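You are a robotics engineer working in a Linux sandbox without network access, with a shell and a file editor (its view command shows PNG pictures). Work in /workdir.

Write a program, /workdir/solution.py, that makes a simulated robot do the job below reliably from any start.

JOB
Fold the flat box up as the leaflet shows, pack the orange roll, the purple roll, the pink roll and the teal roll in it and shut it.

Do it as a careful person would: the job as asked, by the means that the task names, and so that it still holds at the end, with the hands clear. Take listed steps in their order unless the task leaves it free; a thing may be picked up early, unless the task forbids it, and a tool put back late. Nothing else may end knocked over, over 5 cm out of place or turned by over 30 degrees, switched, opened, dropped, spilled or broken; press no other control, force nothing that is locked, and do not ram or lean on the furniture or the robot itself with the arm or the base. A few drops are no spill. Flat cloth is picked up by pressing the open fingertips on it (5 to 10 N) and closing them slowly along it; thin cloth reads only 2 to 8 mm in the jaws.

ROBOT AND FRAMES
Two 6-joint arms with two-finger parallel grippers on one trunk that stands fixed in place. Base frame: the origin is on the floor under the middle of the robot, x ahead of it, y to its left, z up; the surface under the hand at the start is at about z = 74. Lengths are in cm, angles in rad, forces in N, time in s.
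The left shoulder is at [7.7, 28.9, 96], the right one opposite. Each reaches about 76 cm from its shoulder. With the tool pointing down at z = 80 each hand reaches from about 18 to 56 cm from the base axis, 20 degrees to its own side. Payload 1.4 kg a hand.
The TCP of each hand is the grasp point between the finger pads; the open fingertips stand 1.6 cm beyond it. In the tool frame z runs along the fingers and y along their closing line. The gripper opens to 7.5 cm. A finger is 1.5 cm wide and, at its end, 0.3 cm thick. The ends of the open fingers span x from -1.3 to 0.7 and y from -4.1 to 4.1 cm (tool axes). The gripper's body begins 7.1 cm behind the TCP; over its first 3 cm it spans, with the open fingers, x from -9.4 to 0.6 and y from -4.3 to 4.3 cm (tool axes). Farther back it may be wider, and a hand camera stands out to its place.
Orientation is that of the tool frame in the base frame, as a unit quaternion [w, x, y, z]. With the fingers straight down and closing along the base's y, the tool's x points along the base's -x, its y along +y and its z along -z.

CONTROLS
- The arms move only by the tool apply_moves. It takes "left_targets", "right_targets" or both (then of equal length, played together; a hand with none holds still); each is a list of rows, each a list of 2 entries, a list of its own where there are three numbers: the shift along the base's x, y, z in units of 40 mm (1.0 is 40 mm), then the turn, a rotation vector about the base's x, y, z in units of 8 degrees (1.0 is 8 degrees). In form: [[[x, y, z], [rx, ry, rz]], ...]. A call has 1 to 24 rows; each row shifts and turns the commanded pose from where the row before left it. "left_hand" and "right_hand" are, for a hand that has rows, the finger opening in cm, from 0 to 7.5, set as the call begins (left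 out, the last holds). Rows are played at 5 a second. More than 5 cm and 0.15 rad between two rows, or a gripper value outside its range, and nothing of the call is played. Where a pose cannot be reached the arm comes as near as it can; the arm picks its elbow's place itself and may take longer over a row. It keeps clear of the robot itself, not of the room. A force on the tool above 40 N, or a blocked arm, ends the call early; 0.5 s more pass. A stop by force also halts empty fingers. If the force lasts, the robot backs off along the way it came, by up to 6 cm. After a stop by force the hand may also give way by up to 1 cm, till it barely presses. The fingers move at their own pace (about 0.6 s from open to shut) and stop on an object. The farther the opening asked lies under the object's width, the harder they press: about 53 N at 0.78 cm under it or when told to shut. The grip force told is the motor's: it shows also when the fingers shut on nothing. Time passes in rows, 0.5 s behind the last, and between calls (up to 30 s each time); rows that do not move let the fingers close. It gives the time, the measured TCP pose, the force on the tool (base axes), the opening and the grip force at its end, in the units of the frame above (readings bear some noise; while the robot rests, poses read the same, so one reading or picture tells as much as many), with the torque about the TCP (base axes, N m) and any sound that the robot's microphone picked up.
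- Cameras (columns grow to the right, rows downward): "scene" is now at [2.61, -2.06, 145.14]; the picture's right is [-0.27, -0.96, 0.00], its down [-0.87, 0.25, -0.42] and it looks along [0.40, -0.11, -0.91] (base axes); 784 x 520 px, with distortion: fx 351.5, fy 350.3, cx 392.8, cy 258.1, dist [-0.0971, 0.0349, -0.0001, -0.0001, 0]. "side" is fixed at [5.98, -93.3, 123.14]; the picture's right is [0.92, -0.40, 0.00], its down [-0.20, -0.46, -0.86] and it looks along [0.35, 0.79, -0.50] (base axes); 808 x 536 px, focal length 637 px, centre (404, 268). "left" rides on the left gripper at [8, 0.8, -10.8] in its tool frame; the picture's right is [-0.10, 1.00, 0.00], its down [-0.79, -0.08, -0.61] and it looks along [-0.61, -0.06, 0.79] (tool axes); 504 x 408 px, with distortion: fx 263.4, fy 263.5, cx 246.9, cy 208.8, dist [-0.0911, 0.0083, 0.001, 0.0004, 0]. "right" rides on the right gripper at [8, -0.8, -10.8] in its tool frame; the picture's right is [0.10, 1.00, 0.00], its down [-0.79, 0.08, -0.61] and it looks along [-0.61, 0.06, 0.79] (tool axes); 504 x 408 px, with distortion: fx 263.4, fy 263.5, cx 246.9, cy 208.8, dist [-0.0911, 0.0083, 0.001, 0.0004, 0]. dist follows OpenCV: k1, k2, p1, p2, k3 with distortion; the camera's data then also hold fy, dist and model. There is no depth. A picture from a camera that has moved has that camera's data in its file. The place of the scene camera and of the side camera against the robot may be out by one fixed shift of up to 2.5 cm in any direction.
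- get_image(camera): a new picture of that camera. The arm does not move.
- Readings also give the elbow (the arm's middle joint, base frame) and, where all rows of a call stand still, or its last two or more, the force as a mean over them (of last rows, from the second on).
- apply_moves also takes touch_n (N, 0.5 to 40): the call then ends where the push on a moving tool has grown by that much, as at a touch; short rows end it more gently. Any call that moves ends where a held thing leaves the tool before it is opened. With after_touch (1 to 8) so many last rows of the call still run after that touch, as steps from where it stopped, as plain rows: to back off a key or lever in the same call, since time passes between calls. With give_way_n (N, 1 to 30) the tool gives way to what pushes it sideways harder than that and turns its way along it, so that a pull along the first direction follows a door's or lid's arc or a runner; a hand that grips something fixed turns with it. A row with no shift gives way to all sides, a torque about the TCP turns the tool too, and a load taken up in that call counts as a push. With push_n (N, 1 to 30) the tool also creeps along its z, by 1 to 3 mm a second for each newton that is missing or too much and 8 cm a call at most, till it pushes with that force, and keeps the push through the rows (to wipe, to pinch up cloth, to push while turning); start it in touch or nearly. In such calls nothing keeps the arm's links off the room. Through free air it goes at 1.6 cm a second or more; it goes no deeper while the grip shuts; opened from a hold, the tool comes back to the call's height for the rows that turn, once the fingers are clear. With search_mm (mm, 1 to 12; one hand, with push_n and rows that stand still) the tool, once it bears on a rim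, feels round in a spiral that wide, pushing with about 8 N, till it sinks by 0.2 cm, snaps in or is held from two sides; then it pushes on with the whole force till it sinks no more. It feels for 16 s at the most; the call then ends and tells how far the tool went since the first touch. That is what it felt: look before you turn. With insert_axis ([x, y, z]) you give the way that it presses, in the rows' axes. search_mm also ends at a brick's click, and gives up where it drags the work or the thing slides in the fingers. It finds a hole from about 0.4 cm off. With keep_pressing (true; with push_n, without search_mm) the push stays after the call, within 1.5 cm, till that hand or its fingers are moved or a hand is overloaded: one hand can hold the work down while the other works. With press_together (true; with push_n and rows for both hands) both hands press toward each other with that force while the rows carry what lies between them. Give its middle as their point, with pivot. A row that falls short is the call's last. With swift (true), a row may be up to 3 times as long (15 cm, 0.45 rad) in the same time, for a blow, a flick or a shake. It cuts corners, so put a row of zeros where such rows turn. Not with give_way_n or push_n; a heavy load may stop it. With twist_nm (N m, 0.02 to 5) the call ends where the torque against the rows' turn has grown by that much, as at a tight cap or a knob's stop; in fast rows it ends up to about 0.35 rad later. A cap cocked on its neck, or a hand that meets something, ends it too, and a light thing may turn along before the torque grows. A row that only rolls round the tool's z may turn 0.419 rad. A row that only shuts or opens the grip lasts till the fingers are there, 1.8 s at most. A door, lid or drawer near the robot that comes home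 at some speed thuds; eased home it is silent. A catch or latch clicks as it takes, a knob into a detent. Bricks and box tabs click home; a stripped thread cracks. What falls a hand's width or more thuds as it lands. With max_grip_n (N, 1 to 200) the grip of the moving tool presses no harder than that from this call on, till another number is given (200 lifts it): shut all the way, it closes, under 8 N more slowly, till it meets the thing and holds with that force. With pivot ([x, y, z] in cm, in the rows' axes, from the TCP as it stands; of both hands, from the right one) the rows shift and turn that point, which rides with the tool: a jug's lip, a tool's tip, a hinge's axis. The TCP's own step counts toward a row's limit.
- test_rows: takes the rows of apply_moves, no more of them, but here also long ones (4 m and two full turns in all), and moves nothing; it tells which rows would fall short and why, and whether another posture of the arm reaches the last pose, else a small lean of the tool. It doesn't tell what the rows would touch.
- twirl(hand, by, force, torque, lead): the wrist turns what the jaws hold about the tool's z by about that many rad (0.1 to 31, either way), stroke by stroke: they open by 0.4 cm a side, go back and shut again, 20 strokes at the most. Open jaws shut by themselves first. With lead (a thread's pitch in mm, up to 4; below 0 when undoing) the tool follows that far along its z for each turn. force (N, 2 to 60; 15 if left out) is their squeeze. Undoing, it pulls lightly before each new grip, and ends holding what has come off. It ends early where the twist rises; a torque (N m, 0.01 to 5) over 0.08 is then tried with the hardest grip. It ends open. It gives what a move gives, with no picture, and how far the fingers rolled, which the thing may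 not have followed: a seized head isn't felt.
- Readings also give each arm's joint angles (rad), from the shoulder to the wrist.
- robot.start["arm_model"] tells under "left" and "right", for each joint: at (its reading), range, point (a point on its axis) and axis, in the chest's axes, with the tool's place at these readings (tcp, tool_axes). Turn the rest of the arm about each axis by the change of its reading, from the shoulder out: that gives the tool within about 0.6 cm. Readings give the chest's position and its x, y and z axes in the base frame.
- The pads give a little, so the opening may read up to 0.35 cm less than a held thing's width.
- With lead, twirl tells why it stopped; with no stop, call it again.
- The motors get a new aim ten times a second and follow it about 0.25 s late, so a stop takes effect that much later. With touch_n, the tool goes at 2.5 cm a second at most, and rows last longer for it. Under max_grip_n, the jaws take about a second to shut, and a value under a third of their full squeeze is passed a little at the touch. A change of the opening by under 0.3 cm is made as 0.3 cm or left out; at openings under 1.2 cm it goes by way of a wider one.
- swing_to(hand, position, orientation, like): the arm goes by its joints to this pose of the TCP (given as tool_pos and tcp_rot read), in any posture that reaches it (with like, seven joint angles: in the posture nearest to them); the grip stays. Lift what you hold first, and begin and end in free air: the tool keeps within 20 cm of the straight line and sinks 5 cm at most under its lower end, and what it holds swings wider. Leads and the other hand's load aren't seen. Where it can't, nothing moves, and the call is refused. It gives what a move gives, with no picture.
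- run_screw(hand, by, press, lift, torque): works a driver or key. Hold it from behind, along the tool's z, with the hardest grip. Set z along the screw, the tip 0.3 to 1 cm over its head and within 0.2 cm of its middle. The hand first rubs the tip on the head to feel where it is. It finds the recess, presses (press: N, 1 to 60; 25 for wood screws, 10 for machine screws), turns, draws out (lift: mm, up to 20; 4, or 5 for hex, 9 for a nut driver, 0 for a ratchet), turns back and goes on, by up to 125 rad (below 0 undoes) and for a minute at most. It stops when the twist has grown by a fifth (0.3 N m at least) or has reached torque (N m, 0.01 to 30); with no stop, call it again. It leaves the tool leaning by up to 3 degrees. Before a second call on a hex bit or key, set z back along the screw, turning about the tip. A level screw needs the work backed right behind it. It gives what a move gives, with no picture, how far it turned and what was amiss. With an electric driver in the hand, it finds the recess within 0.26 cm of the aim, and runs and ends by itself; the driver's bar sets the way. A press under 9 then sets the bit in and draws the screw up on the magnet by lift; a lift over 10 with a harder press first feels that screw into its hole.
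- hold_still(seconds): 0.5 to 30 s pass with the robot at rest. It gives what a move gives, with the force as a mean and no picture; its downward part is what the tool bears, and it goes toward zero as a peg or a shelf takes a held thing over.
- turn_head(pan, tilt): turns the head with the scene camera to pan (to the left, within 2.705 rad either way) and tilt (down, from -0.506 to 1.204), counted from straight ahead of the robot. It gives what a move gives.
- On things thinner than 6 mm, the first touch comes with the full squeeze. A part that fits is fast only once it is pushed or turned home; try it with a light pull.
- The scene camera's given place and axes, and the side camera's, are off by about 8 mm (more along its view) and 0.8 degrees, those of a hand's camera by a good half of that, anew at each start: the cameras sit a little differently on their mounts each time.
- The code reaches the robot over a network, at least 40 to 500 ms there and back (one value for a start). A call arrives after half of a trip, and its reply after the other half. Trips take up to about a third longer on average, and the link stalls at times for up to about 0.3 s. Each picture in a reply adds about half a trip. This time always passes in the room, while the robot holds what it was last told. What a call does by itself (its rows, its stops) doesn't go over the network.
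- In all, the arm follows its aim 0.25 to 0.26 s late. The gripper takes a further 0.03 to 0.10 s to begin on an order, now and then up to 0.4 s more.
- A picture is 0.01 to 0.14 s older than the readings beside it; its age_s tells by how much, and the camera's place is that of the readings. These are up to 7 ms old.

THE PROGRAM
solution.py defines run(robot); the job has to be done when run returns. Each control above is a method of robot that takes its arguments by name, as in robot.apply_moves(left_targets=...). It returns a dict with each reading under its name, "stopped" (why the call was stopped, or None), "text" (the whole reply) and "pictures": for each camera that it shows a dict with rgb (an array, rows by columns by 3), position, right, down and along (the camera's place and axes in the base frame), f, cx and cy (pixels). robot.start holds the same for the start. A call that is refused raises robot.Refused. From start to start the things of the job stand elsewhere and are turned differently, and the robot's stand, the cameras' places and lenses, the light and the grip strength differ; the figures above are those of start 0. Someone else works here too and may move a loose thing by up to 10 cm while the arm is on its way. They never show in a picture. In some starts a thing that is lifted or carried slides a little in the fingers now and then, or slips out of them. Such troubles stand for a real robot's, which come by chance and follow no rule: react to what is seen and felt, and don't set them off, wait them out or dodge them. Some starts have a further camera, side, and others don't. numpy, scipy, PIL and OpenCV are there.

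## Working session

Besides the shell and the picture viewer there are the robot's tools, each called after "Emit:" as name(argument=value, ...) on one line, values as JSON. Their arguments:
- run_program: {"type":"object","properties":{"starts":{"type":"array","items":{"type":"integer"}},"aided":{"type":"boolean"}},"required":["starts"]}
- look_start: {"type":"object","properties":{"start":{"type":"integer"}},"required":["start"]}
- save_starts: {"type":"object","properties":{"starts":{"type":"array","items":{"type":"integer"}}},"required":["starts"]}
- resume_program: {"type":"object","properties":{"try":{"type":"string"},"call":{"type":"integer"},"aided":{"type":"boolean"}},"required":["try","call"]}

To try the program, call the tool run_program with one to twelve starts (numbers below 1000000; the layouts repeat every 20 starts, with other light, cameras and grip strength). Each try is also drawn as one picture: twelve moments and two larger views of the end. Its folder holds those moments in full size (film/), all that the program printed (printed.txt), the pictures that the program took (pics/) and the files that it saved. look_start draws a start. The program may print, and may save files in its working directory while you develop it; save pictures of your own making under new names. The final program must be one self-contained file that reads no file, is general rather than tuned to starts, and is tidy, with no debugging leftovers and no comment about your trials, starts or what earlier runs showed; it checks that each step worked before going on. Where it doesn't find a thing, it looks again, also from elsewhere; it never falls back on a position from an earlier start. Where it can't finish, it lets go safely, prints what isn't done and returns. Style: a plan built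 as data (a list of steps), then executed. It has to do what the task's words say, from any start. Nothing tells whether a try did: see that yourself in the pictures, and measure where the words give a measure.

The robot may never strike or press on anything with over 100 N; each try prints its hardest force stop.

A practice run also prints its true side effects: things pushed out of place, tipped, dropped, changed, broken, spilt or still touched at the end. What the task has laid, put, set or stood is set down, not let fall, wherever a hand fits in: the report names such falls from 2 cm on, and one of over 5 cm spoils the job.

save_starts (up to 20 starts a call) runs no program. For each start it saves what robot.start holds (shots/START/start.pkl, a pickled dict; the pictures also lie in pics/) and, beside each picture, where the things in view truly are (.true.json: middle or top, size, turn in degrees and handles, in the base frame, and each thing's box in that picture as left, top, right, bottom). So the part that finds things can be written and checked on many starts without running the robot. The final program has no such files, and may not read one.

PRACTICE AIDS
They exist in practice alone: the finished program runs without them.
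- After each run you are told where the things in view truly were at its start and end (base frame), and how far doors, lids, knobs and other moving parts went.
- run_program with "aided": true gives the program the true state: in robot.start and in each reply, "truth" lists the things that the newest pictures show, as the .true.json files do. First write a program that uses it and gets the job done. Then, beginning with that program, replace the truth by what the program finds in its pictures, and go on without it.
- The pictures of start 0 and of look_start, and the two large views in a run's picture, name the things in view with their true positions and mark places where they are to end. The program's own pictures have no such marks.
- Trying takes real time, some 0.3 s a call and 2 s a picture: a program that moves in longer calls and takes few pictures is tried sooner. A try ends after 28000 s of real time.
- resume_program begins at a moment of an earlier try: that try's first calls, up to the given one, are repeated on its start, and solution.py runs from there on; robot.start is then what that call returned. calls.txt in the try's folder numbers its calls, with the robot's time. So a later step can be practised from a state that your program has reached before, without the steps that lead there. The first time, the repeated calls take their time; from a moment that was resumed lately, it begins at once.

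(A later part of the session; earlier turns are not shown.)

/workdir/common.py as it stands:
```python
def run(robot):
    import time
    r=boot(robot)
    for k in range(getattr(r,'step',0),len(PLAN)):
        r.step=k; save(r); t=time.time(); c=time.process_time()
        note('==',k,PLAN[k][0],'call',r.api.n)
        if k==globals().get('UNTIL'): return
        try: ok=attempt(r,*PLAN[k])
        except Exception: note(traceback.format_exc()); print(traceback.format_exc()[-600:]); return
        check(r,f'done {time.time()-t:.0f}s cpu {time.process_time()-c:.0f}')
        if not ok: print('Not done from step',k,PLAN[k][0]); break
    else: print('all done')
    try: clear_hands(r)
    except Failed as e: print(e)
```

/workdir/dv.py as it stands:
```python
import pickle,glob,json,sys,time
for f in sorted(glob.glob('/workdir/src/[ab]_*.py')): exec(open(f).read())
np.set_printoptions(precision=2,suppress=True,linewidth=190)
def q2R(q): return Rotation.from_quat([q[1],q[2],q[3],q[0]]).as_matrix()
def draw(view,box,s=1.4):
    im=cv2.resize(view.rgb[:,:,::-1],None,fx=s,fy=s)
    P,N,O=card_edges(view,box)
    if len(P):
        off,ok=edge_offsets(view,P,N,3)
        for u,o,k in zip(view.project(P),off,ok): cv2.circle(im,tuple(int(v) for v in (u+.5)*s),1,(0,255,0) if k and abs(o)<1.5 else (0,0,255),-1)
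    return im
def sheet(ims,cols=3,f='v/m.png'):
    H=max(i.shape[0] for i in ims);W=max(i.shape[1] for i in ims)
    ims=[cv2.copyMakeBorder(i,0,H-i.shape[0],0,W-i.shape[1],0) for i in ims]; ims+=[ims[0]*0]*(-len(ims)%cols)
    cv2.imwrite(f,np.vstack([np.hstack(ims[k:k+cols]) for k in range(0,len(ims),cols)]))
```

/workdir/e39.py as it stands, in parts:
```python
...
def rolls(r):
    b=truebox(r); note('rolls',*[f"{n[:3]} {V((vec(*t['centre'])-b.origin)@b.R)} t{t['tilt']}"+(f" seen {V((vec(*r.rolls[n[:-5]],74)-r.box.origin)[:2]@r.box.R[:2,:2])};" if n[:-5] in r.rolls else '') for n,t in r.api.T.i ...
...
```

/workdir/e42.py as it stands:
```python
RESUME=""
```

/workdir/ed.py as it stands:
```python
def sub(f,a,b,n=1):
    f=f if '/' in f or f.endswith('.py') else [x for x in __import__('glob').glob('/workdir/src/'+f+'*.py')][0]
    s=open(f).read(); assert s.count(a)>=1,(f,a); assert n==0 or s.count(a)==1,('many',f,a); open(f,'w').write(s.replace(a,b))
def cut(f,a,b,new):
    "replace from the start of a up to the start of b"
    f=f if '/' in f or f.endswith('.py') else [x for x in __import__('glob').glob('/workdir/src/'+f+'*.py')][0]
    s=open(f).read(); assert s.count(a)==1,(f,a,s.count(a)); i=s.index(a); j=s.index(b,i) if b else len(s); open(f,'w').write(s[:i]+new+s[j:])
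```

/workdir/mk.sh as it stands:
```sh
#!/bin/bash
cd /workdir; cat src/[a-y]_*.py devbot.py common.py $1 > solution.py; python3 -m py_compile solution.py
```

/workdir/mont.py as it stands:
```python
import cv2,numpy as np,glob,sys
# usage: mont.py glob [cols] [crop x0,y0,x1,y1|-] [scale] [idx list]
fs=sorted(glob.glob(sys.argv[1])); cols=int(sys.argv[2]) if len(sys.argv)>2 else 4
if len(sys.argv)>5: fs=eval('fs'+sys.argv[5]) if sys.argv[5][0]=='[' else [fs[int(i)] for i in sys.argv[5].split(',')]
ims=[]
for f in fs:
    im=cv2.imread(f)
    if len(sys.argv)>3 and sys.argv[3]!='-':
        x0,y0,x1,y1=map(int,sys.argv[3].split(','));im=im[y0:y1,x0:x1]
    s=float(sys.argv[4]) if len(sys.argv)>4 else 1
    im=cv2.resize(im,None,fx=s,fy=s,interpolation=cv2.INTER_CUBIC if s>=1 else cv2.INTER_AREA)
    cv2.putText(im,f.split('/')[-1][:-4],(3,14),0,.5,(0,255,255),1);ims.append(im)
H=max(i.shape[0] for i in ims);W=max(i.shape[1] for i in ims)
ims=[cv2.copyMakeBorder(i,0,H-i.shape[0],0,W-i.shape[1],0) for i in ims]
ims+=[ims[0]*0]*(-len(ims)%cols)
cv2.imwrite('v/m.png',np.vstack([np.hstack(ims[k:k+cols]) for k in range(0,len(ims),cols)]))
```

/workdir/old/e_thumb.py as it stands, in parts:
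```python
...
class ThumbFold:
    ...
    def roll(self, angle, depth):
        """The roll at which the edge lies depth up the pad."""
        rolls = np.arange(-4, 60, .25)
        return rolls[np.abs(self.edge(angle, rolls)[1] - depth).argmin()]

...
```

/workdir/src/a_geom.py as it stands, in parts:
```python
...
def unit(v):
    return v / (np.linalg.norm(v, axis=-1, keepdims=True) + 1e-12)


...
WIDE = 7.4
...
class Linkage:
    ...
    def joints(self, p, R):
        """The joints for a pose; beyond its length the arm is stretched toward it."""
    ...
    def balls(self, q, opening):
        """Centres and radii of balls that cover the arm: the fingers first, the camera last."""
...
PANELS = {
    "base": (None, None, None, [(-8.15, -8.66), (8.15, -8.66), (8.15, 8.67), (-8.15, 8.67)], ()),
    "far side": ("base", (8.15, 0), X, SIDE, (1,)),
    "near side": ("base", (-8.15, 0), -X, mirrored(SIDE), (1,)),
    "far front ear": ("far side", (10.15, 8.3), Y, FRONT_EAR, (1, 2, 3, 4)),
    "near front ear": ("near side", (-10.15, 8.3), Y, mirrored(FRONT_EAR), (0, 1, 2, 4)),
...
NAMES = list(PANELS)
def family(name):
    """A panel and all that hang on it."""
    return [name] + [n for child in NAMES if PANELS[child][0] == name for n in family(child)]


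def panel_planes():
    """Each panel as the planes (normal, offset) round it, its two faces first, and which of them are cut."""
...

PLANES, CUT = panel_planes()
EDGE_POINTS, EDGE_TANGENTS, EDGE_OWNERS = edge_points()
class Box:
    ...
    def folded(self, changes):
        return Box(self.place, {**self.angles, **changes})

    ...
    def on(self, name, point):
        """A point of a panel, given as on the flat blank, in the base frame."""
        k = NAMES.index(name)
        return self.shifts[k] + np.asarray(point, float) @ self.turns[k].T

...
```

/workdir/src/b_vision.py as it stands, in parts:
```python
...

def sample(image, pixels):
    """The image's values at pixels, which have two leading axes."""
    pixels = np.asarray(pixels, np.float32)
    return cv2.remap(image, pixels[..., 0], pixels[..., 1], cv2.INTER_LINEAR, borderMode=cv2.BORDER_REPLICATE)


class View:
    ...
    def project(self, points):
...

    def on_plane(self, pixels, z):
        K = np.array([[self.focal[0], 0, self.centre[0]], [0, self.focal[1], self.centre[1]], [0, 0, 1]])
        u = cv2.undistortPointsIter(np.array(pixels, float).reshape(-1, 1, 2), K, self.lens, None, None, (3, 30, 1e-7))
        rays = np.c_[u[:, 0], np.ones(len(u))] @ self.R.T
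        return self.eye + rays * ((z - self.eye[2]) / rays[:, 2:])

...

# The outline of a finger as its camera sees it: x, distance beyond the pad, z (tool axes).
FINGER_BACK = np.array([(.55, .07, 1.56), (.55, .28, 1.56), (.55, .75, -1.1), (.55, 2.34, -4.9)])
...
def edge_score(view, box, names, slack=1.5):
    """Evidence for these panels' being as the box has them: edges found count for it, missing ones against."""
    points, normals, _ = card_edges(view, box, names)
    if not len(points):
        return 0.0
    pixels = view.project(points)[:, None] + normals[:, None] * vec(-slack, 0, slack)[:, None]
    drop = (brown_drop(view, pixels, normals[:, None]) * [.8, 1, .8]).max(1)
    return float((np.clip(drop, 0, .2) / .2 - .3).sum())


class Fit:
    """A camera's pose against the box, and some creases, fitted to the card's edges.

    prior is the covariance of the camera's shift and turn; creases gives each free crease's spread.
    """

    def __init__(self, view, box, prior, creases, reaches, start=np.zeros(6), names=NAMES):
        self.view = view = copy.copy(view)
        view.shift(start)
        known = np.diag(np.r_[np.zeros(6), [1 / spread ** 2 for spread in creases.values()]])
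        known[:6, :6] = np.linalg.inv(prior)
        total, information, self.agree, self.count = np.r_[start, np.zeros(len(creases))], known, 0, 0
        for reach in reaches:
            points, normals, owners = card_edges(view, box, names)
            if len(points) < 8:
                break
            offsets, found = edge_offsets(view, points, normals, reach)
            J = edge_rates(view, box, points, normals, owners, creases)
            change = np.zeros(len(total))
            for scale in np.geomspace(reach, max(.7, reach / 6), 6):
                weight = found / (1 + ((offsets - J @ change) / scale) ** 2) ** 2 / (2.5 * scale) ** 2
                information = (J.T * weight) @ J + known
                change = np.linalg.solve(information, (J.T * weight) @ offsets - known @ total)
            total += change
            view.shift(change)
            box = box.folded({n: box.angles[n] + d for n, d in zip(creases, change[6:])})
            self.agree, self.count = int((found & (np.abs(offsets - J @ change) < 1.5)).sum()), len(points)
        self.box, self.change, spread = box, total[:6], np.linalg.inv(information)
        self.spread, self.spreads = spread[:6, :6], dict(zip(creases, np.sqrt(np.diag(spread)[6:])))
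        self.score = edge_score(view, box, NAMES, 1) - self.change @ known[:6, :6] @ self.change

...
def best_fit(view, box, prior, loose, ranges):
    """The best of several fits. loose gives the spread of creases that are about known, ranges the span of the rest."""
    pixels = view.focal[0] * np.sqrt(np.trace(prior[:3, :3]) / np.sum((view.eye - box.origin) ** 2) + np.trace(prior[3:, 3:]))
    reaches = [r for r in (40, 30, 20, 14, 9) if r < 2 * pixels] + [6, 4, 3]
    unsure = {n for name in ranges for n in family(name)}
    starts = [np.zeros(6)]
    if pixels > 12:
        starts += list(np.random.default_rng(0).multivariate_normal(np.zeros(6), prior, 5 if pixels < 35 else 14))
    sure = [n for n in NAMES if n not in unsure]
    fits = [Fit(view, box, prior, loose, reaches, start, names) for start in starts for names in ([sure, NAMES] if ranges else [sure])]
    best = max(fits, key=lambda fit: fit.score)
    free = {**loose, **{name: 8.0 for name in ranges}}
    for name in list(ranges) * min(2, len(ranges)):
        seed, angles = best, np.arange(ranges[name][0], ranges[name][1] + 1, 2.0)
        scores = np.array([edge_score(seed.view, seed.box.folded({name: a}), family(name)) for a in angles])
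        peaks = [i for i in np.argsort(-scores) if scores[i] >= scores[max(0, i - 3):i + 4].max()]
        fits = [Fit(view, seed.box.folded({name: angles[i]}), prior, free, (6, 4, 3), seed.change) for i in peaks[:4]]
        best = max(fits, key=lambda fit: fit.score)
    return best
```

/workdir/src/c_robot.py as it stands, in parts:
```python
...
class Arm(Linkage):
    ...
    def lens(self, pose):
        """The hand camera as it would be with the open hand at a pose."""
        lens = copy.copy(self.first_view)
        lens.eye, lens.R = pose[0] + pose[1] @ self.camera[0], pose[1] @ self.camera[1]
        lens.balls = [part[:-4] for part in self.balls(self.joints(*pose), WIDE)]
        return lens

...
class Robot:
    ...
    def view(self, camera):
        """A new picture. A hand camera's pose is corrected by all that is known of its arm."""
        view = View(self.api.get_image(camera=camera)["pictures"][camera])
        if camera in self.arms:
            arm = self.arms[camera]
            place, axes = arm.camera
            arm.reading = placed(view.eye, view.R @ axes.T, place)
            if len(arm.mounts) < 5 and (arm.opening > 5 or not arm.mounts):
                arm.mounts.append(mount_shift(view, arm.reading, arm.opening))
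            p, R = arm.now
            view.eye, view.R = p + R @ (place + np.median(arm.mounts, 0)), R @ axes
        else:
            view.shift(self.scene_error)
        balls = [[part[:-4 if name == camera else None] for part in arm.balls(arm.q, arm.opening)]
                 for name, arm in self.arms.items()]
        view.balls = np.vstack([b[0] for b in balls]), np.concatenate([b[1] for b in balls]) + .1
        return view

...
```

View /workdir/v/m.png

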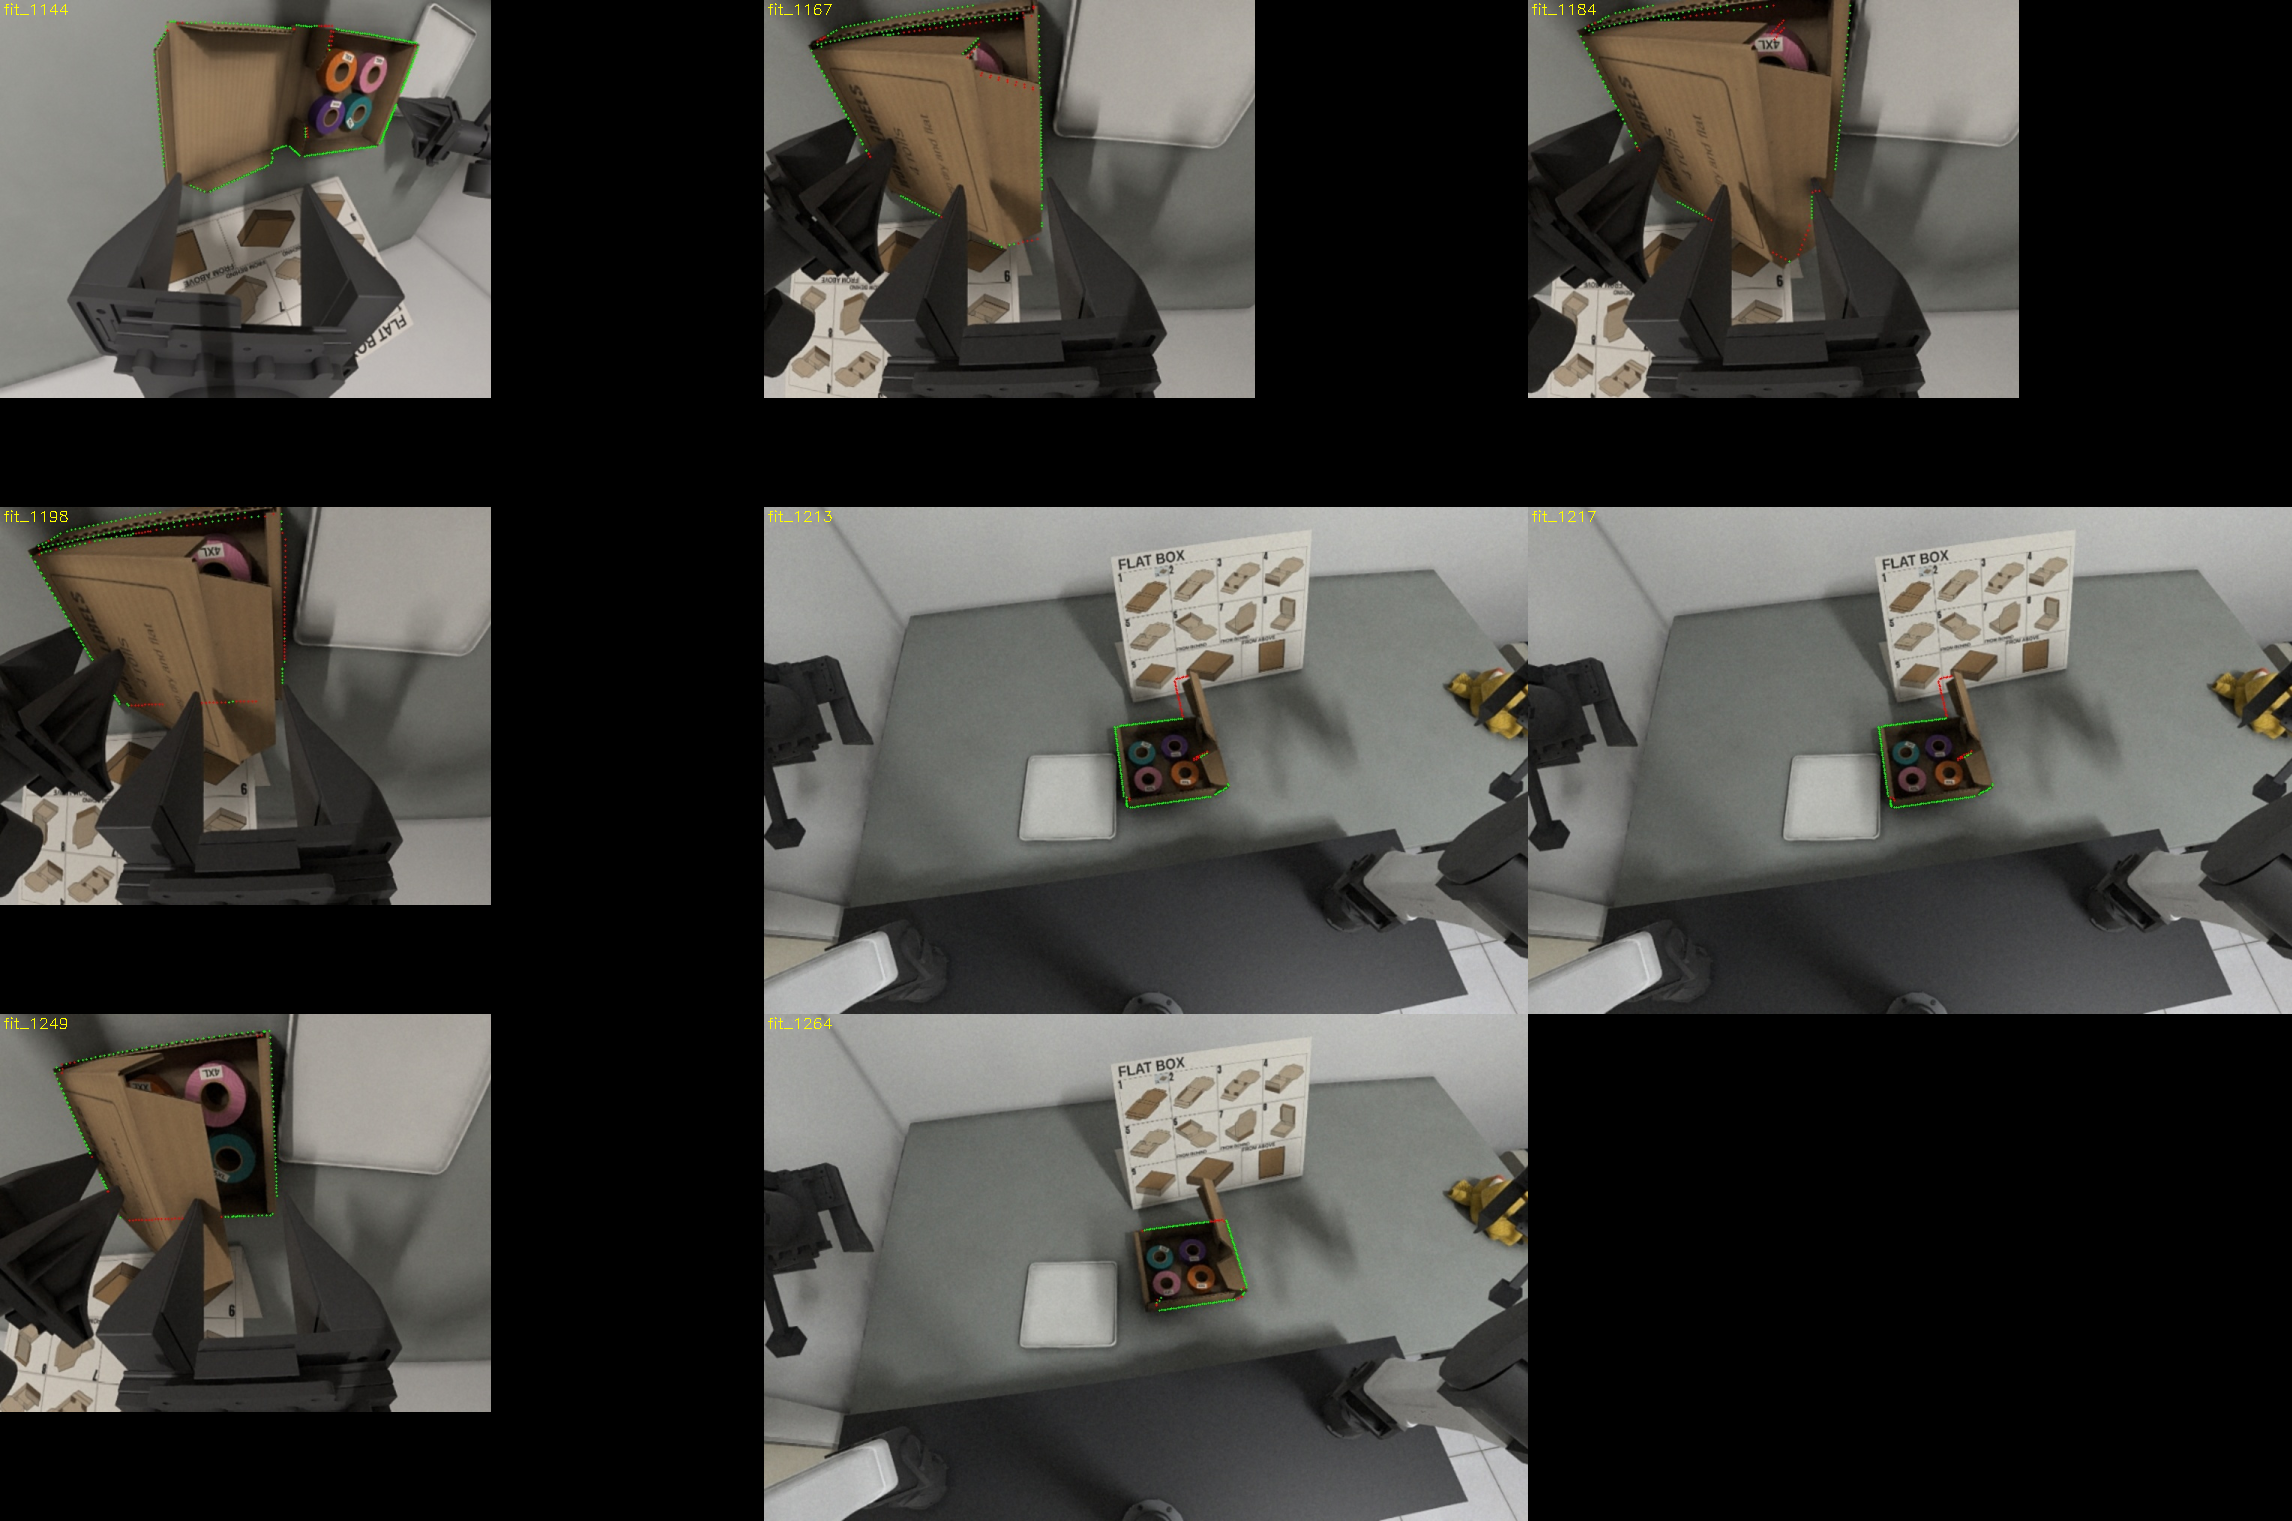

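```bash
cd /workdir && cat src/b_where.py | head -60; grep -h -E "measured" runs/109_start9/notes.txt runs/109_start6/notes.txt runs/109_start2/notes.txt | grep nwg | cut -c1-100; 
```

```text
# ---------------------------------------------------------------- finding the things on the table

ROLL_RADIUS, ROLL_HEIGHT, ROLL_FLOOR = 2.7, 2.2, TABLE + .3
TINTS = {"orange": (23, 9, .56), "purple": (268, 20, .28), "pink": (340, 16, .22), "teal": (184, 18, .3),
         "card": (31, 14, .24)}     # hue, its leeway and the least saturation


def colours(view):
    """Hue, saturation and brightness, with the colour cast taken out."""
    rgb = cv2.GaussianBlur(view.rgb.astype(np.float32), (0, 0), .7) / 255
    hsv = cv2.cvtColor(rgb, cv2.COLOR_RGB2HSV)
    grey = np.r_[rgb[(hsv[..., 1] < .25) & (hsv[..., 2] > .25)], np.ones((1, 3), np.float32)]
    return cv2.cvtColor(rgb / np.median(grey / grey.mean(1, keepdims=True), 0), cv2.COLOR_RGB2HSV)


def tinted(hsv, name):
    hue, leeway, least = TINTS[name]
    return (np.abs((hsv[..., 0] - hue + 180) % 360 - 180) < leeway) & (hsv[..., 1] > least) & (hsv[..., 2] > .1)


def find_roll(view, colour, floor=ROLL_FLOOR):
    """The middle of a roll that lies flat at this height; None if it is not seen."""
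    mask = tinted(colours(view), colour).astype(np.uint8)
    _, _, stats, middles = cv2.connectedComponentsWithStats(cv2.morphologyEx(mask, cv2.MORPH_CLOSE, np.ones((3, 3))))
    mask = cv2.GaussianBlur(mask.astype(np.float32), (0, 0), 1)
    ring = np.array([turn(UP, angle) @ X for angle in range(0, 360, 8)])
    best = .4, None
    for i in 1 + np.argsort(-stats[1:, 4])[:4]:
        middle = view.on_plane(middles[i], floor + 1.8)[0] - 1.8 * UP
        if stats[i, 4] < 40 or not 10 < middle[0] < 80 or abs(middle[1]) > 80:
            continue
        for step, count, band in ((.25, 10, .45), (.06, 5, .25)):
            rim = ROLL_RADIUS * ring + ROLL_HEIGHT * UP * (ring @ (view.eye - middle) < ROLL_RADIUS)[:, None]
            shifts = np.stack(np.meshgrid(*[np.arange(-count, count + 1) * step] * 2, 0), -1).reshape(-1, 3)
            inside, outside = (sample(mask, view.project((middle + shifts)[:, None] + rim + k * band * ring)) for k in (-1, 1))
            scores = (inside - outside).mean(1)
            middle = middle + shifts[scores.argmax()]
        best = max(best, (scores.max(), middle[:2]), key=lambda pair: pair[0])
    return best[1]


CELL = .5
MAP = np.stack(np.meshgrid(np.arange(10, 90, CELL), np.arange(-90, 50, CELL), TABLE, indexing="ij"), -1)[:, :, 0]
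HIDDEN = MAP[..., 0] < 20       # the robot's own plate hides this much of the table


def from_above(view, image):
    """An image of the scene camera as a map of the table's plane."""
    return sample(image.astype(np.float32), view.project(MAP))


def best_match(evidence, shapes, headings):
    """Where a stencil gathers most evidence, and what share of the best possible. shapes gives its weighted outlines at a heading."""
    best, half = (-np.inf, None), 70
    for heading in headings:
        stencil = np.zeros((2 * half + 1,) * 2, np.float32)
        for weight, outline in shapes(heading):
            cv2.fillPoly(stencil, [np.int32((outline[:, 1::-1] / CELL + half) * 16)], weight, shift=4)
1100 measured 0.8 nwg68/64 B37,-10,-1 d-0.5,0.9,1.0
1193 measured 0.9 nwg94/62 B40,-10,4 d-0.8,1.3,1.6
950 measured 0.7 nwg71/68 B40,-12,-4 d0.7,0.1,0.6
977 measured 0.8 nwg87/59 B40,-12,-3 d0.0,0.4,0.8
1003 measured 0.8 nwg94/61 B40,-12,-3 d0.1,0.3,1.0
1084 measured 0.8 nwg97/60 B42,-13,-4 d0.0,0.4,0.4
1195 measured 0.8 nwg98/63 B43,-13,-5 d0.0,0.3,0.1
1472 measured 0.8 nwg100/71 B46,-14,-3 d0.0,0.3,0.8
1507 measured 0.8 nwg100/62 B46,-14,-3 d0.1,0.4,0.5
1534 measured 0.8 nwg100/71 B46,-14,-3 d0.0,0.4,0.5
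1562 measured 0.8 nwg73/69 B45,-15,-6 d0.0,0.5,0.8
1590 measured 0.8 nwg94/61 B46,-15,-5 d0.0,0.4,0.3
1644 measured 0.8 nwg97/64 B46,-15,-4 d0.2,0.4,0.7
1420 measured 1.0 nwg74/71 B40,-11,-12 d0.9,0.9,1.1
1449 measured 0.8 nwg86/83 B41,-11,-12 d1.2,0.7,0.1
```

```bash
cd /workdir && mkdir -p /tmp/w && rm -f /tmp/w/* && cp runs/109_start9/fit_1100.jpg runs/109_start9/fit_1193.jpg runs/109_start6/fit_0977.jpg runs/109_start6/fit_1003.jpg runs/109_start2/fit_1449.jpg /tmp/w/ && cp runs/109_start6/fit_0950.jpg /tmp/w && python3 mont.py '/tmp/w/*.jpg' 3 - 0.9; sed -n 60,93p src/b_where.py
```

```text
            cv2.fillPoly(stencil, [np.int32((outline[:, 1::-1] / CELL + half) * 16)], weight, shift=4)
        scores = cv2.filter2D(np.float32(evidence), -1, stencil, borderType=cv2.BORDER_CONSTANT) / np.abs(stencil).sum()
        cell = np.unravel_index(scores.argmax(), scores.shape)
        best = max(best, (scores[cell], vec(*MAP[cell][:2], heading)), key=lambda pair: pair[0])
    return best


def find_box(view, known=None):
    """The flat blank, or the box in a known shape and near a known place; None if it is not seen."""
    def shapes(heading):
        box = Box((*(known.place[:2] if known else (0, 0)), heading), known and known.angles)
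        for name in NAMES:
            corners = box.on(name, np.pad(PANELS[name][3], ((0, 0), (0, 1)))) - view.eye
            yield 1, view.eye + corners * (TABLE - view.eye[2]) / corners[:, 2:] - box.origin

    evidence = (2 * from_above(view, tinted(colours(view), "card")) - 1) * ~HIDDEN
    share, place = best_match(evidence, shapes, known.place[2] + np.arange(-44, 45, 2) if known else np.arange(-180, 180, 2))
    return Box(place, known and known.angles) if share > .3 else None


def find_leaflet(view):
    """The middle of the leaflet's foot and the level way that it faces; None if it is not seen."""
    def shapes(heading):
        for weight, front, half in ((-1, -4, 25), (1, 0, 21.5)):
            corners = [(front, -half, 0), (front, half, 0), (7, half + 1, 0), (7, -half - 1, 0)]
            yield weight, np.array(corners) @ turn(UP, heading).T

    hsv = colours(view)
    bright = cv2.morphologyEx(from_above(view, hsv[..., 2]), cv2.MORPH_CLOSE, np.ones((3, 3)))
    bright = np.clip(8 * np.log(bright / np.median(bright[30:110, 60:240]) + .01) - 1.3, -1, 1)
    cream = cv2.blur(from_above(view, (np.abs(hsv[..., 0] - 45) < 35) & (hsv[..., 1] > .04)), (3, 3))
    evidence = np.minimum(bright, 2 * cream - .6) * (1 - from_above(view, tinted(hsv, "card"))) * ~HIDDEN
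    share, place = best_match(evidence, shapes, np.arange(-40, 41, 2))
    return (vec(*place[:2], TABLE), -turn(UP, place[2]) @ X) if share > .2 else None
```

View /workdir/v/m.png

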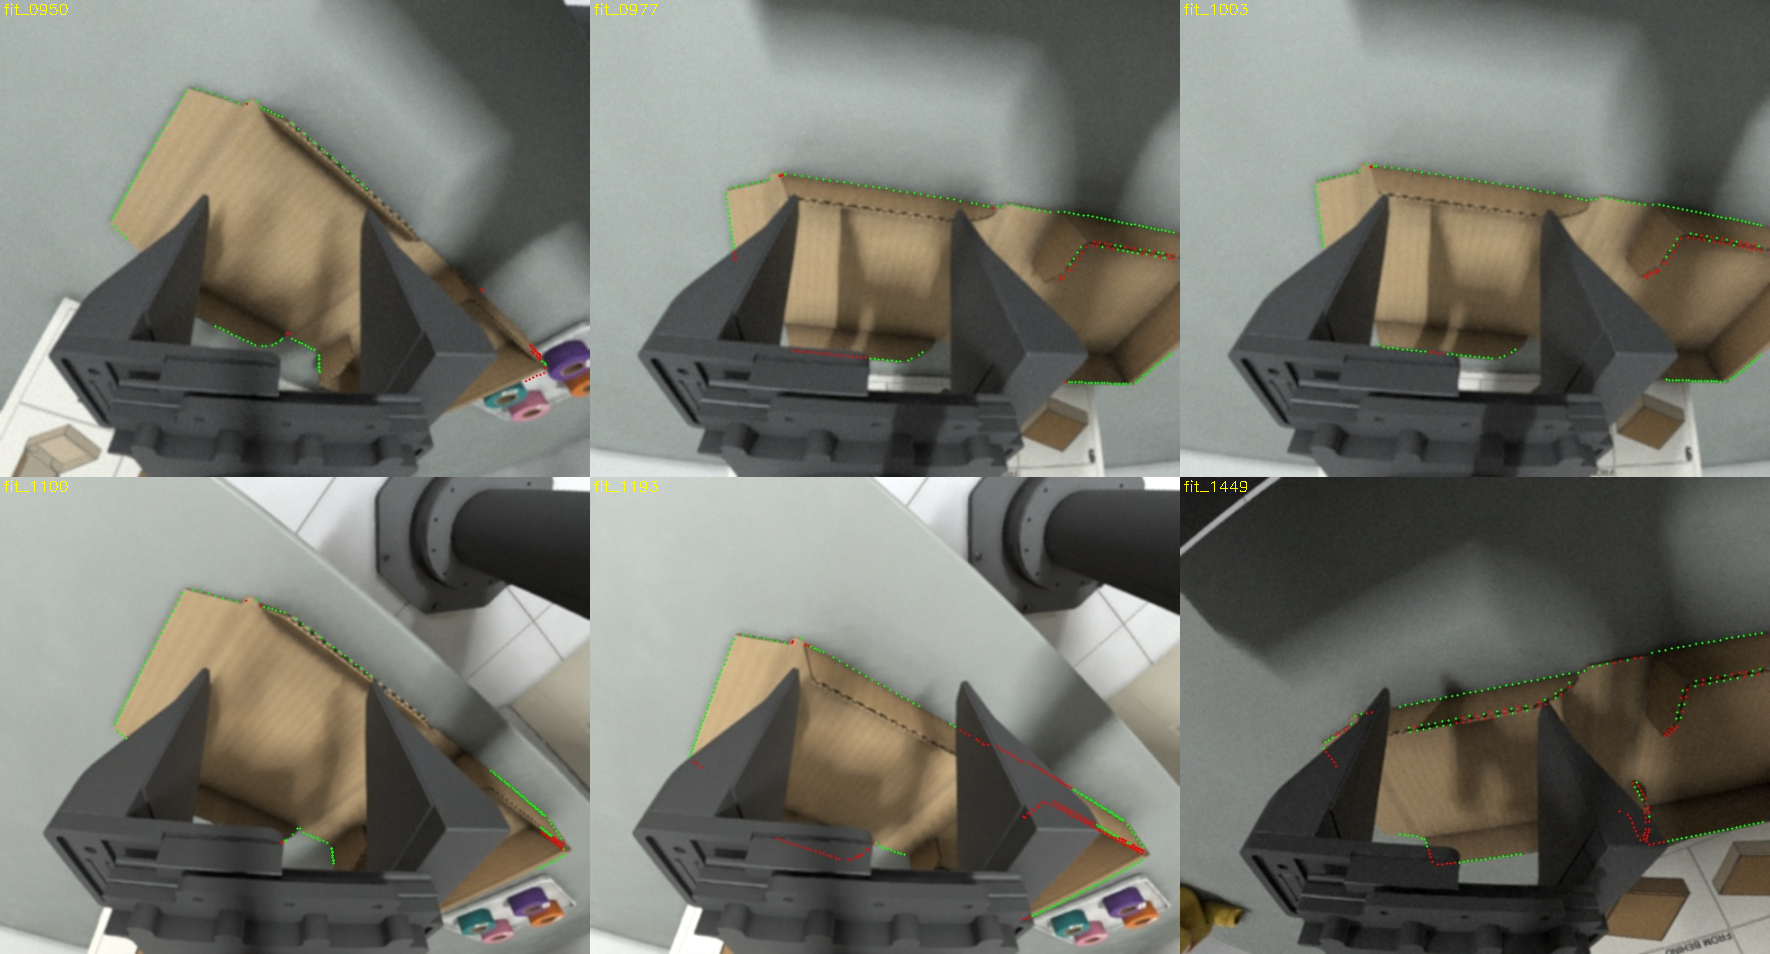

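```bash
cd /workdir && cp -r src old/src_ctx20 && cat ed.py && cat t32.py | head -40; cat src/g_pack.py | sed -n 1,104p
```

```text
def sub(f,a,b,n=1):
    f=f if '/' in f or f.endswith('.py') else [x for x in __import__('glob').glob('/workdir/src/'+f+'*.py')][0]
    s=open(f).read(); assert s.count(a)>=1,(f,a); assert n==0 or s.count(a)==1,('many',f,a); open(f,'w').write(s.replace(a,b))
def cut(f,a,b,new):
    "replace from the start of a up to the start of b"
    f=f if '/' in f or f.endswith('.py') else [x for x in __import__('glob').glob('/workdir/src/'+f+'*.py')][0]
    s=open(f).read(); assert s.count(a)==1,(f,a,s.count(a)); i=s.index(a); j=s.index(b,i) if b else len(s); open(f,'w').write(s[:i]+new+s[j:])
from t29 import *
r=layout(11); arm=r.arms['right']; arm.offset*=0
for name in ('far side','near side'):
  for x in (31,35,39):
    for y in (-16,-22,-28,-34):
        out=f'{name} x{x} y{y}: '
        for h in (10,-5,-20,-35):
            r.box=Box((x,y,h)).folded({name:75}); best=[]
            for lean in (0,):
              for flip in (1,-1):
                cut=Section(r,arm,[name],0,lean,flip); roll,op,th=cut.grip(128,4.8,2.35); pose=cut.thumbed(roll,op,th); q=arm.joints(*pose)
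                if arm.margin(q)>0:
                    g=arm.give(q,cut.load(pose,th,(-5,-18))); best.append((arm.lead(q,cut.load(pose,th,(-5,-18))),np.abs(g).max()))
            out+=(' %4.1f/%.2f'%min(best) if best else '    -     ')
        print(out)


# ---------------------------------------------------------------- packing the rolls

SPOTS = {"orange": (-3.3, -3.3), "purple": (3.3, -3.3), "teal": (3.3, 3.3), "pink": (-3.3, 3.3)}
ON_ROLL, OVER_WALLS = vec(-.35, 0, TIP - .8), 5.5

# Points on a finger's lower part: x, distance beyond the pad, z (tool axes).
FINGER_POINTS = np.array([(x, y, z) for z, edge, thick in ((1.7, -.7, .28), (1, -1.4, .38), (0, -2.1, .55), (-1, -2.8, .75),
                                                            (-2, -3.5, 1.15), (-3.5, -4.5, 1.75), (-5, -5.8, 2.35))
                          for x in np.linspace(edge, .55, 5) for y in (0, thick)])


def on_roll(middle, heading, lean):
    return placed(vec(*middle[:2], ROLL_FLOOR + 1.45), tool(turn(UP, heading) @ X, 0, lean), ON_ROLL)


def grasp_ratings(robot, arm, colour, middle, lean, opening):
    """For each heading of the jaws, how well the hand takes a roll at this place."""
    poses = [on_roll(middle, heading, lean) for heading in range(0, 360, 15)]
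    q = np.array([joints_of(arm, [lifted(pose, by) for pose in poses]) for by in (0, OVER_WALLS)])
    finger = FINGER_POINTS + Y * opening / 2
    points = np.array([p + np.vstack([finger, finger * [1, -1, 1]]) @ R.T for p, R in poses])
    gaps = [robot.box.distances(points)[..., 1:].min(-1)]
    gaps += [cylinder_distance(points, place, ROLL_RADIUS, ROLL_FLOOR + ROLL_HEIGHT) for name, place in robot.rolls.items() if name != colour]
    room = robot.clearance(arm, q, opening, touching=NAMES + ["rolls"], other=False).min(0)
    return np.min([arm.margin(q).min(0) * 10 - .5, room, 2 * np.min(gaps, (0, 2)) - .3, np.full(len(poses), 1.8)], 0)


def plan_carry(robot, colour):
    """The arm, the lean and the two headings that take a roll to its place in the box."""
    options = []
    for arm in robot.arms.values():
        for lean in range(-35, 36, 7):
            takes = grasp_ratings(robot, arm, colour, robot.rolls[colour], lean, WIDE)
            puts = grasp_ratings(robot, arm, colour, robot.box.at((*SPOTS[colour], 0)), lean, 6.4)
            room = min(takes.max(), puts.max())
            headings = [15 * ratings.argmax() for ratings in (takes, puts)]
            options.append((min(room * 2, room + 2 - abs(lean) / 35 + .3 * (arm.name == "left")), (arm, lean, *headings)))
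    return max(options, key=lambda option: option[0])


def see_rolls(robot, view):
    """Note where the rolls are that show in a picture, and name them."""
    found = {colour: find_roll(view, colour) for colour in SPOTS}
    found = {colour: place for colour, place in found.items() if place is not None}
    robot.rolls.update(found)
    return found


def see_packed(robot, view):
    """Note which of the rolls in a picture lie at their places, clear of where the lid's wings and flap come down."""
    for colour, place in see_rolls(robot, view).items():
        place, leeway = robot.box.local(place), .5 * (colour in robot.packed)
        robot.packed.discard(colour)
        if np.abs(place).max() < 4.3 + leeway and np.linalg.norm(place - SPOTS[colour]) < 1.8 + leeway:
            robot.packed.add(colour)


def holds_roll(arm):
    return abs(arm.opening + .2 - 2 * ROLL_RADIUS) < .7


def set_down(robot, arm, pose):
    robot.move(arm, lifted(pose, OVER_WALLS - .5), lifted(pose, 2.9), step=.6, wait=1)
    robot.settle(arm, .3)
    robot.move(arm, lifted(pose, -.4), step=.5, wait=3)
    robot.move(arm, grip=6.4, wait=4)
    robot.carrying = None
    robot.rise(arm, OVER_WALLS)


def carry(robot, colour):
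    """Take a roll across its rim and set it down at its place in the box."""
    arm, lean, taking, putting = planned(robot, plan_carry, colour)
    note("pack", colour, arm.name, lean, taking, putting)
    expected, spot = robot.rolls[colour], vec(*SPOTS[colour], 0)
    robot.make_way(arm, [lifted(on_roll(*where, lean), 3) for where in ((expected, taking), (robot.box.at(spot), putting))])
    robot.travel(arm, lifted(on_roll(expected, taking, lean), OVER_WALLS), WIDE)
    if colour not in see_rolls(robot, robot.view(arm.name)) or np.linalg.norm(robot.rolls[colour] - expected) > 3:
        raise Failed(f"the {colour} roll is not where it was")
    grasp = on_roll(robot.rolls[colour], taking, lean)
    robot.move(arm, lifted(grasp, 2.6), step=1, wait=1)
    robot.settle(arm, .35)
    robot.move(arm, grasp, step=.6, wait=2)
    robot.move(arm, grip=0, squeeze=20, wait=6)
    if not holds_roll(arm):
        raise Failed(f"the fingers missed the {colour} roll")
    robot.carrying = arm, grasp
    del robot.rolls[colour]
    robot.rise(arm, OVER_WALLS)
    robot.travel(arm, lifted(on_roll(robot.box.at(spot), putting, lean), OVER_WALLS))
    if not holds_roll(arm):
        raise Failed(f"the {colour} roll slipped")
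    view = robot.view(arm.name)
    p, R = arm.now
    held = p + R @ ON_ROLL
    seen = find_roll(view, colour, held[2] - 1.45)
    askew = np.zeros(2) if seen is None else R[:2, 0] * np.clip((seen - held[:2]) @ R[:2, 0], -1.2, 1.2)
    trace("askew", askew, seen is None)
    robot.look(arm.name, view=view)
    set_down(robot, arm, on_roll(robot.box.at(spot)[:2] - askew, putting, lean))
    robot.move(arm, wait=1)
    see_packed(robot, robot.look(arm.name))
```

```bash
cd /workdir && cat > /tmp/p.py <<'E'
import sys; sys.path.insert(0,'/workdir')
from ed import *
cut('b_vision','    def on_plane(self','# The outline of a finger','''    def rays(self, pixels):
        K = np.array([[self.focal[0], 0, self.centre[0]], [0, self.focal[1], self.centre[1]], [0, 0, 1]])
        u = cv2.undistortPointsIter(np.array(pixels, float).reshape(-1, 1, 2), K, self.lens, None, None, (3, 30, 1e-7))
        return unit(np.c_[u[:, 0], np.ones(len(u))]) @ self.R.T

    def on_plane(self, pixels, z):
        rays = self.rays(pixels)
        return self.eye + rays * ((z - self.eye[2]) / rays[:, 2:])

    def cover(self, centres, radii):
        self.balls = (centres - self.eye) @ self.R, radii

    def sees(self, points, border=5):
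        """Whether points are in the picture and not behind an arm."""
        pixels, (centres, radii) = self.project(points), self.balls
        along = unit(points - self.eye) @ self.R @ centres.T
        hidden = ((centres ** 2).sum(1) - along ** 2 < radii ** 2) & (along > 0)
        hidden &= along - radii < np.linalg.norm(points - self.eye, axis=1)[:, None]
        return (pixels > border).all(1) & (pixels < self.size - border - 1).all(1) & ~hidden.any(1)

    def sort_pixels(self):
        """Coarse maps of where there is card (1) or plainly none (-1), and of where there are rolls."""
        hsv = colours(self)[::COARSE, ::COARSE]
        grid = np.stack(np.meshgrid(*(np.arange(0, count, COARSE) for count in self.size)), -1)
        shown = self.sees(self.eye + 200 * self.rays(grid)).reshape(grid.shape[:2]) & (hsv[..., 2] > .1)
        self.rolls = tinted(hsv, "purple") | tinted(hsv, "pink") | tinted(hsv, "teal")
        self.card = (2 * (tinted(hsv, "card") | tinted(hsv, "orange")) - 1) * (shown & ~self.rolls)


''')
sub('b_vision','def sample(image','''COARSE = 3
TINTS = {"orange": (23, 9, .56), "purple": (268, 20, .28), "pink": (340, 16, .22), "teal": (184, 18, .3),
         "card": (31, 14, .24)}     # hue, its leeway and the least saturation


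def colours(view):
    """Hue, saturation and brightness, with the colour cast taken out."""
    rgb = cv2.GaussianBlur(view.rgb.astype(np.float32), (0, 0), .7) / 255
    hsv = cv2.cvtColor(rgb, cv2.COLOR_RGB2HSV)
    grey = np.r_[rgb[(hsv[..., 1] < .25) & (hsv[..., 2] > .25)], np.ones((1, 3), np.float32)]
    return cv2.cvtColor(rgb / np.median(grey / grey.mean(1, keepdims=True), 0), cv2.COLOR_RGB2HSV)


def tinted(hsv, name):
    hue, leeway, least = TINTS[name]
    return (np.abs((hsv[..., 0] - hue + 180) % 360 - 180) < leeway) & (hsv[..., 1] > least) & (hsv[..., 2] > .1)


def sample(image''')
cut('b_where','TINTS = {','def find_roll','\n\n')
sub('b_vision','''    return float((np.clip(drop, 0, .2) / .2 - .3).sum())
''','''    return float((np.clip(drop, 0, .2) / .2 - .3).sum())


def area_score(view, box):
    """Evidence for the box's outline: card inside it counts for it; anything else, and rolls where the lid is, against."""
    mask = np.zeros(view.card.shape, np.uint8)
    for name in sorted(NAMES, key="lid".__eq__):
        cv2.fillPoly(mask, [np.int32(view.project(box.on(name, OUTLINES[name])) * 16 / COARSE)], 1 + (name == "lid"), shift=4)
    cell = (COARSE * np.linalg.norm(view.eye - box.origin) / view.focal[0]) ** 2
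    return AREA * cell * (view.card[mask > 0].sum() - 3 * view.rolls[mask > 1].sum())
''')
sub('b_vision','COARSE = 3\n','COARSE = 3\nAREA = 1\n')
sub('b_vision','self.score = edge_score(view, box, NAMES, 1) -','self.score = edge_score(view, box, NAMES, 1) + area_score(view, box) -')
sub('b_vision','''        scores = np.array([edge_score(seed.view, seed.box.folded({name: a}), family(name)) for a in angles])
''','''        shapes = [seed.box.folded({name: angle}) for angle in angles]
        scores = np.array([edge_score(seed.view, shape, family(name)) + area_score(seed.view, shape) for shape in shapes])
''')
sub('b_vision','Fit(view, seed.box.folded({name: angles[i]}), prior','Fit(view, shapes[i], prior')
sub('b_vision','''        seed, angles = best, np.arange(ranges[name][0], ranges[name][1] + 1, 2.0)
        shapes = [seed.box.folded({name: angle}) for angle in angles]
''','''        seed, shapes = best, [best.box.folded({name: angle}) for angle in np.arange(ranges[name][0], ranges[name][1] + 1, 2.0)]
''')
sub('a_geom','PLANES, CUT = panel_planes()','''def outline_points(corners):
    corners = np.pad(corners, ((0, 0), (0, 1)))
    return np.linspace(corners, np.roll(corners, -1, 0), 4, endpoint=False, axis=1).reshape(-1, 3)


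OUTLINES = {name: outline_points(PANELS[name][3]) for name in NAMES}
PLANES, CUT = panel_planes()''')
sub('b_where','box.on(name, np.pad(PANELS[name][3], ((0, 0), (0, 1))))','box.on(name, OUTLINES[name])')
sub('c_robot','''        lens.balls = [part[:-4] for part in self.balls(self.joints(*pose), WIDE)]
''','''        lens.cover(*(part[:-4] for part in self.balls(self.joints(*pose), WIDE)))
''')
sub('c_robot','''        view.balls = np.vstack([b[0] for b in balls]), np.concatenate([b[1] for b in balls]) + .1
''','''        view.cover(np.vstack([b[0] for b in balls]), np.concatenate([b[1] for b in balls]) + .1)
        view.sort_pixels()
''')
E
python3 /tmp/p.py && ./mk.sh e42.py && ls runs/109_start14/pics | head -5; grep -c . runs/109_start14/calls.txt; sed -n 1,12p runs/109_start14/calls.txt | cut -c1-120; cat runs/109_start14/pics/1167_left.json 2>/dev/null | head -c 600; ls runs/109_start14/pics | grep ^11
```

```text
000_left.json
000_left.png
000_right.json
000_right.png
000_scene.json
1266
1 6.0 s apply_moves
2 9.3 s apply_moves
3 14.3 s apply_moves
4 15.9 s turn_head
5 16.4 s get_image
6 25.7 s apply_moves
7 31.8 s apply_moves
8 34.0 s apply_moves
9 34.5 s get_image
10 40.6 s apply_moves
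11 41.1 s get_image
12 47.8 s apply_moves
1104_right.json
1104_right.png
1126_right.json
1126_right.png
1131_right.json
1131_right.png
1137_right.json
1137_right.png
1144_right.json
1144_right.png
1147_right.json
1147_right.png
1154_right.json
1154_right.png
1160_right.json
1160_right.png
1164_left.json
1164_left.png
1172_left.json
1172_left.png
1180_left.json
1180_left.png
1185_right.json
1185_right.png
1191_right.json
1191_right.png
1198_right.json
1198_right.png
```

```bash
cd /workdir && cat lk.py | head -40; ls runs/109_start14/pics | wc -l; cat runs/109_start14/pics/1198_right.json | head -c 500; ls runs/109_start14/pics/*.png | sed 's/.*\///' | sort -n | tail -8
```

```text
# show a saved look with the believed box drawn: lk.py run call [call...]
from dv import *
ims=[]
for n in sys.argv[2:]:
    d,place,angles,prior,loose,ranges,true,fresh=pickle.load(open(glob.glob(f'runs/{sys.argv[1]}*/look_{int(n):03d}.pkl')[0],'rb'))
    v=View.__new__(View); v.__dict__.update(d); sm=cv2.GaussianBlur(v.rgb.astype(np.float32),(0,0),.7); v.brown,v.light=sm[...,0]-sm[...,2],sm.mean(-1)
    box=Box(place,angles); f=best_fit(v,box,prior,loose,ranges)
    print(n,f.agree,f.count,f.change[:3],np.degrees(f.change[3:]),{k:(round(f.box.angles[k]),round(true[k])) for k in list(loose)+list(ranges) if abs(f.box.angles[k]-true[k])>2.5})
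    ims+=[draw(f.view,f.box,1.2)]
sheet(ims,min(2,len(ims)))
184
{"position": [34.39, -16.5, 88.71], "right": [-0.7718, 0.6357, -0.0154], "down": [0.31, 0.3973, 0.8638], "along": [0.5552, 0.6619, -0.5036], "f": 263.4, "cx": 246.9, "cy": 208.8, "fy": 263.5, "dist": [-0.0911, 0.0083, 0.001, 0.0004, 0], "model": "radial", "age_s": 0.029}1212_right.png
1235_left.png
1253_left.png
1267_left.png
1282_scene.png
1286_scene.png
1318_left.png
1333_scene.png
```

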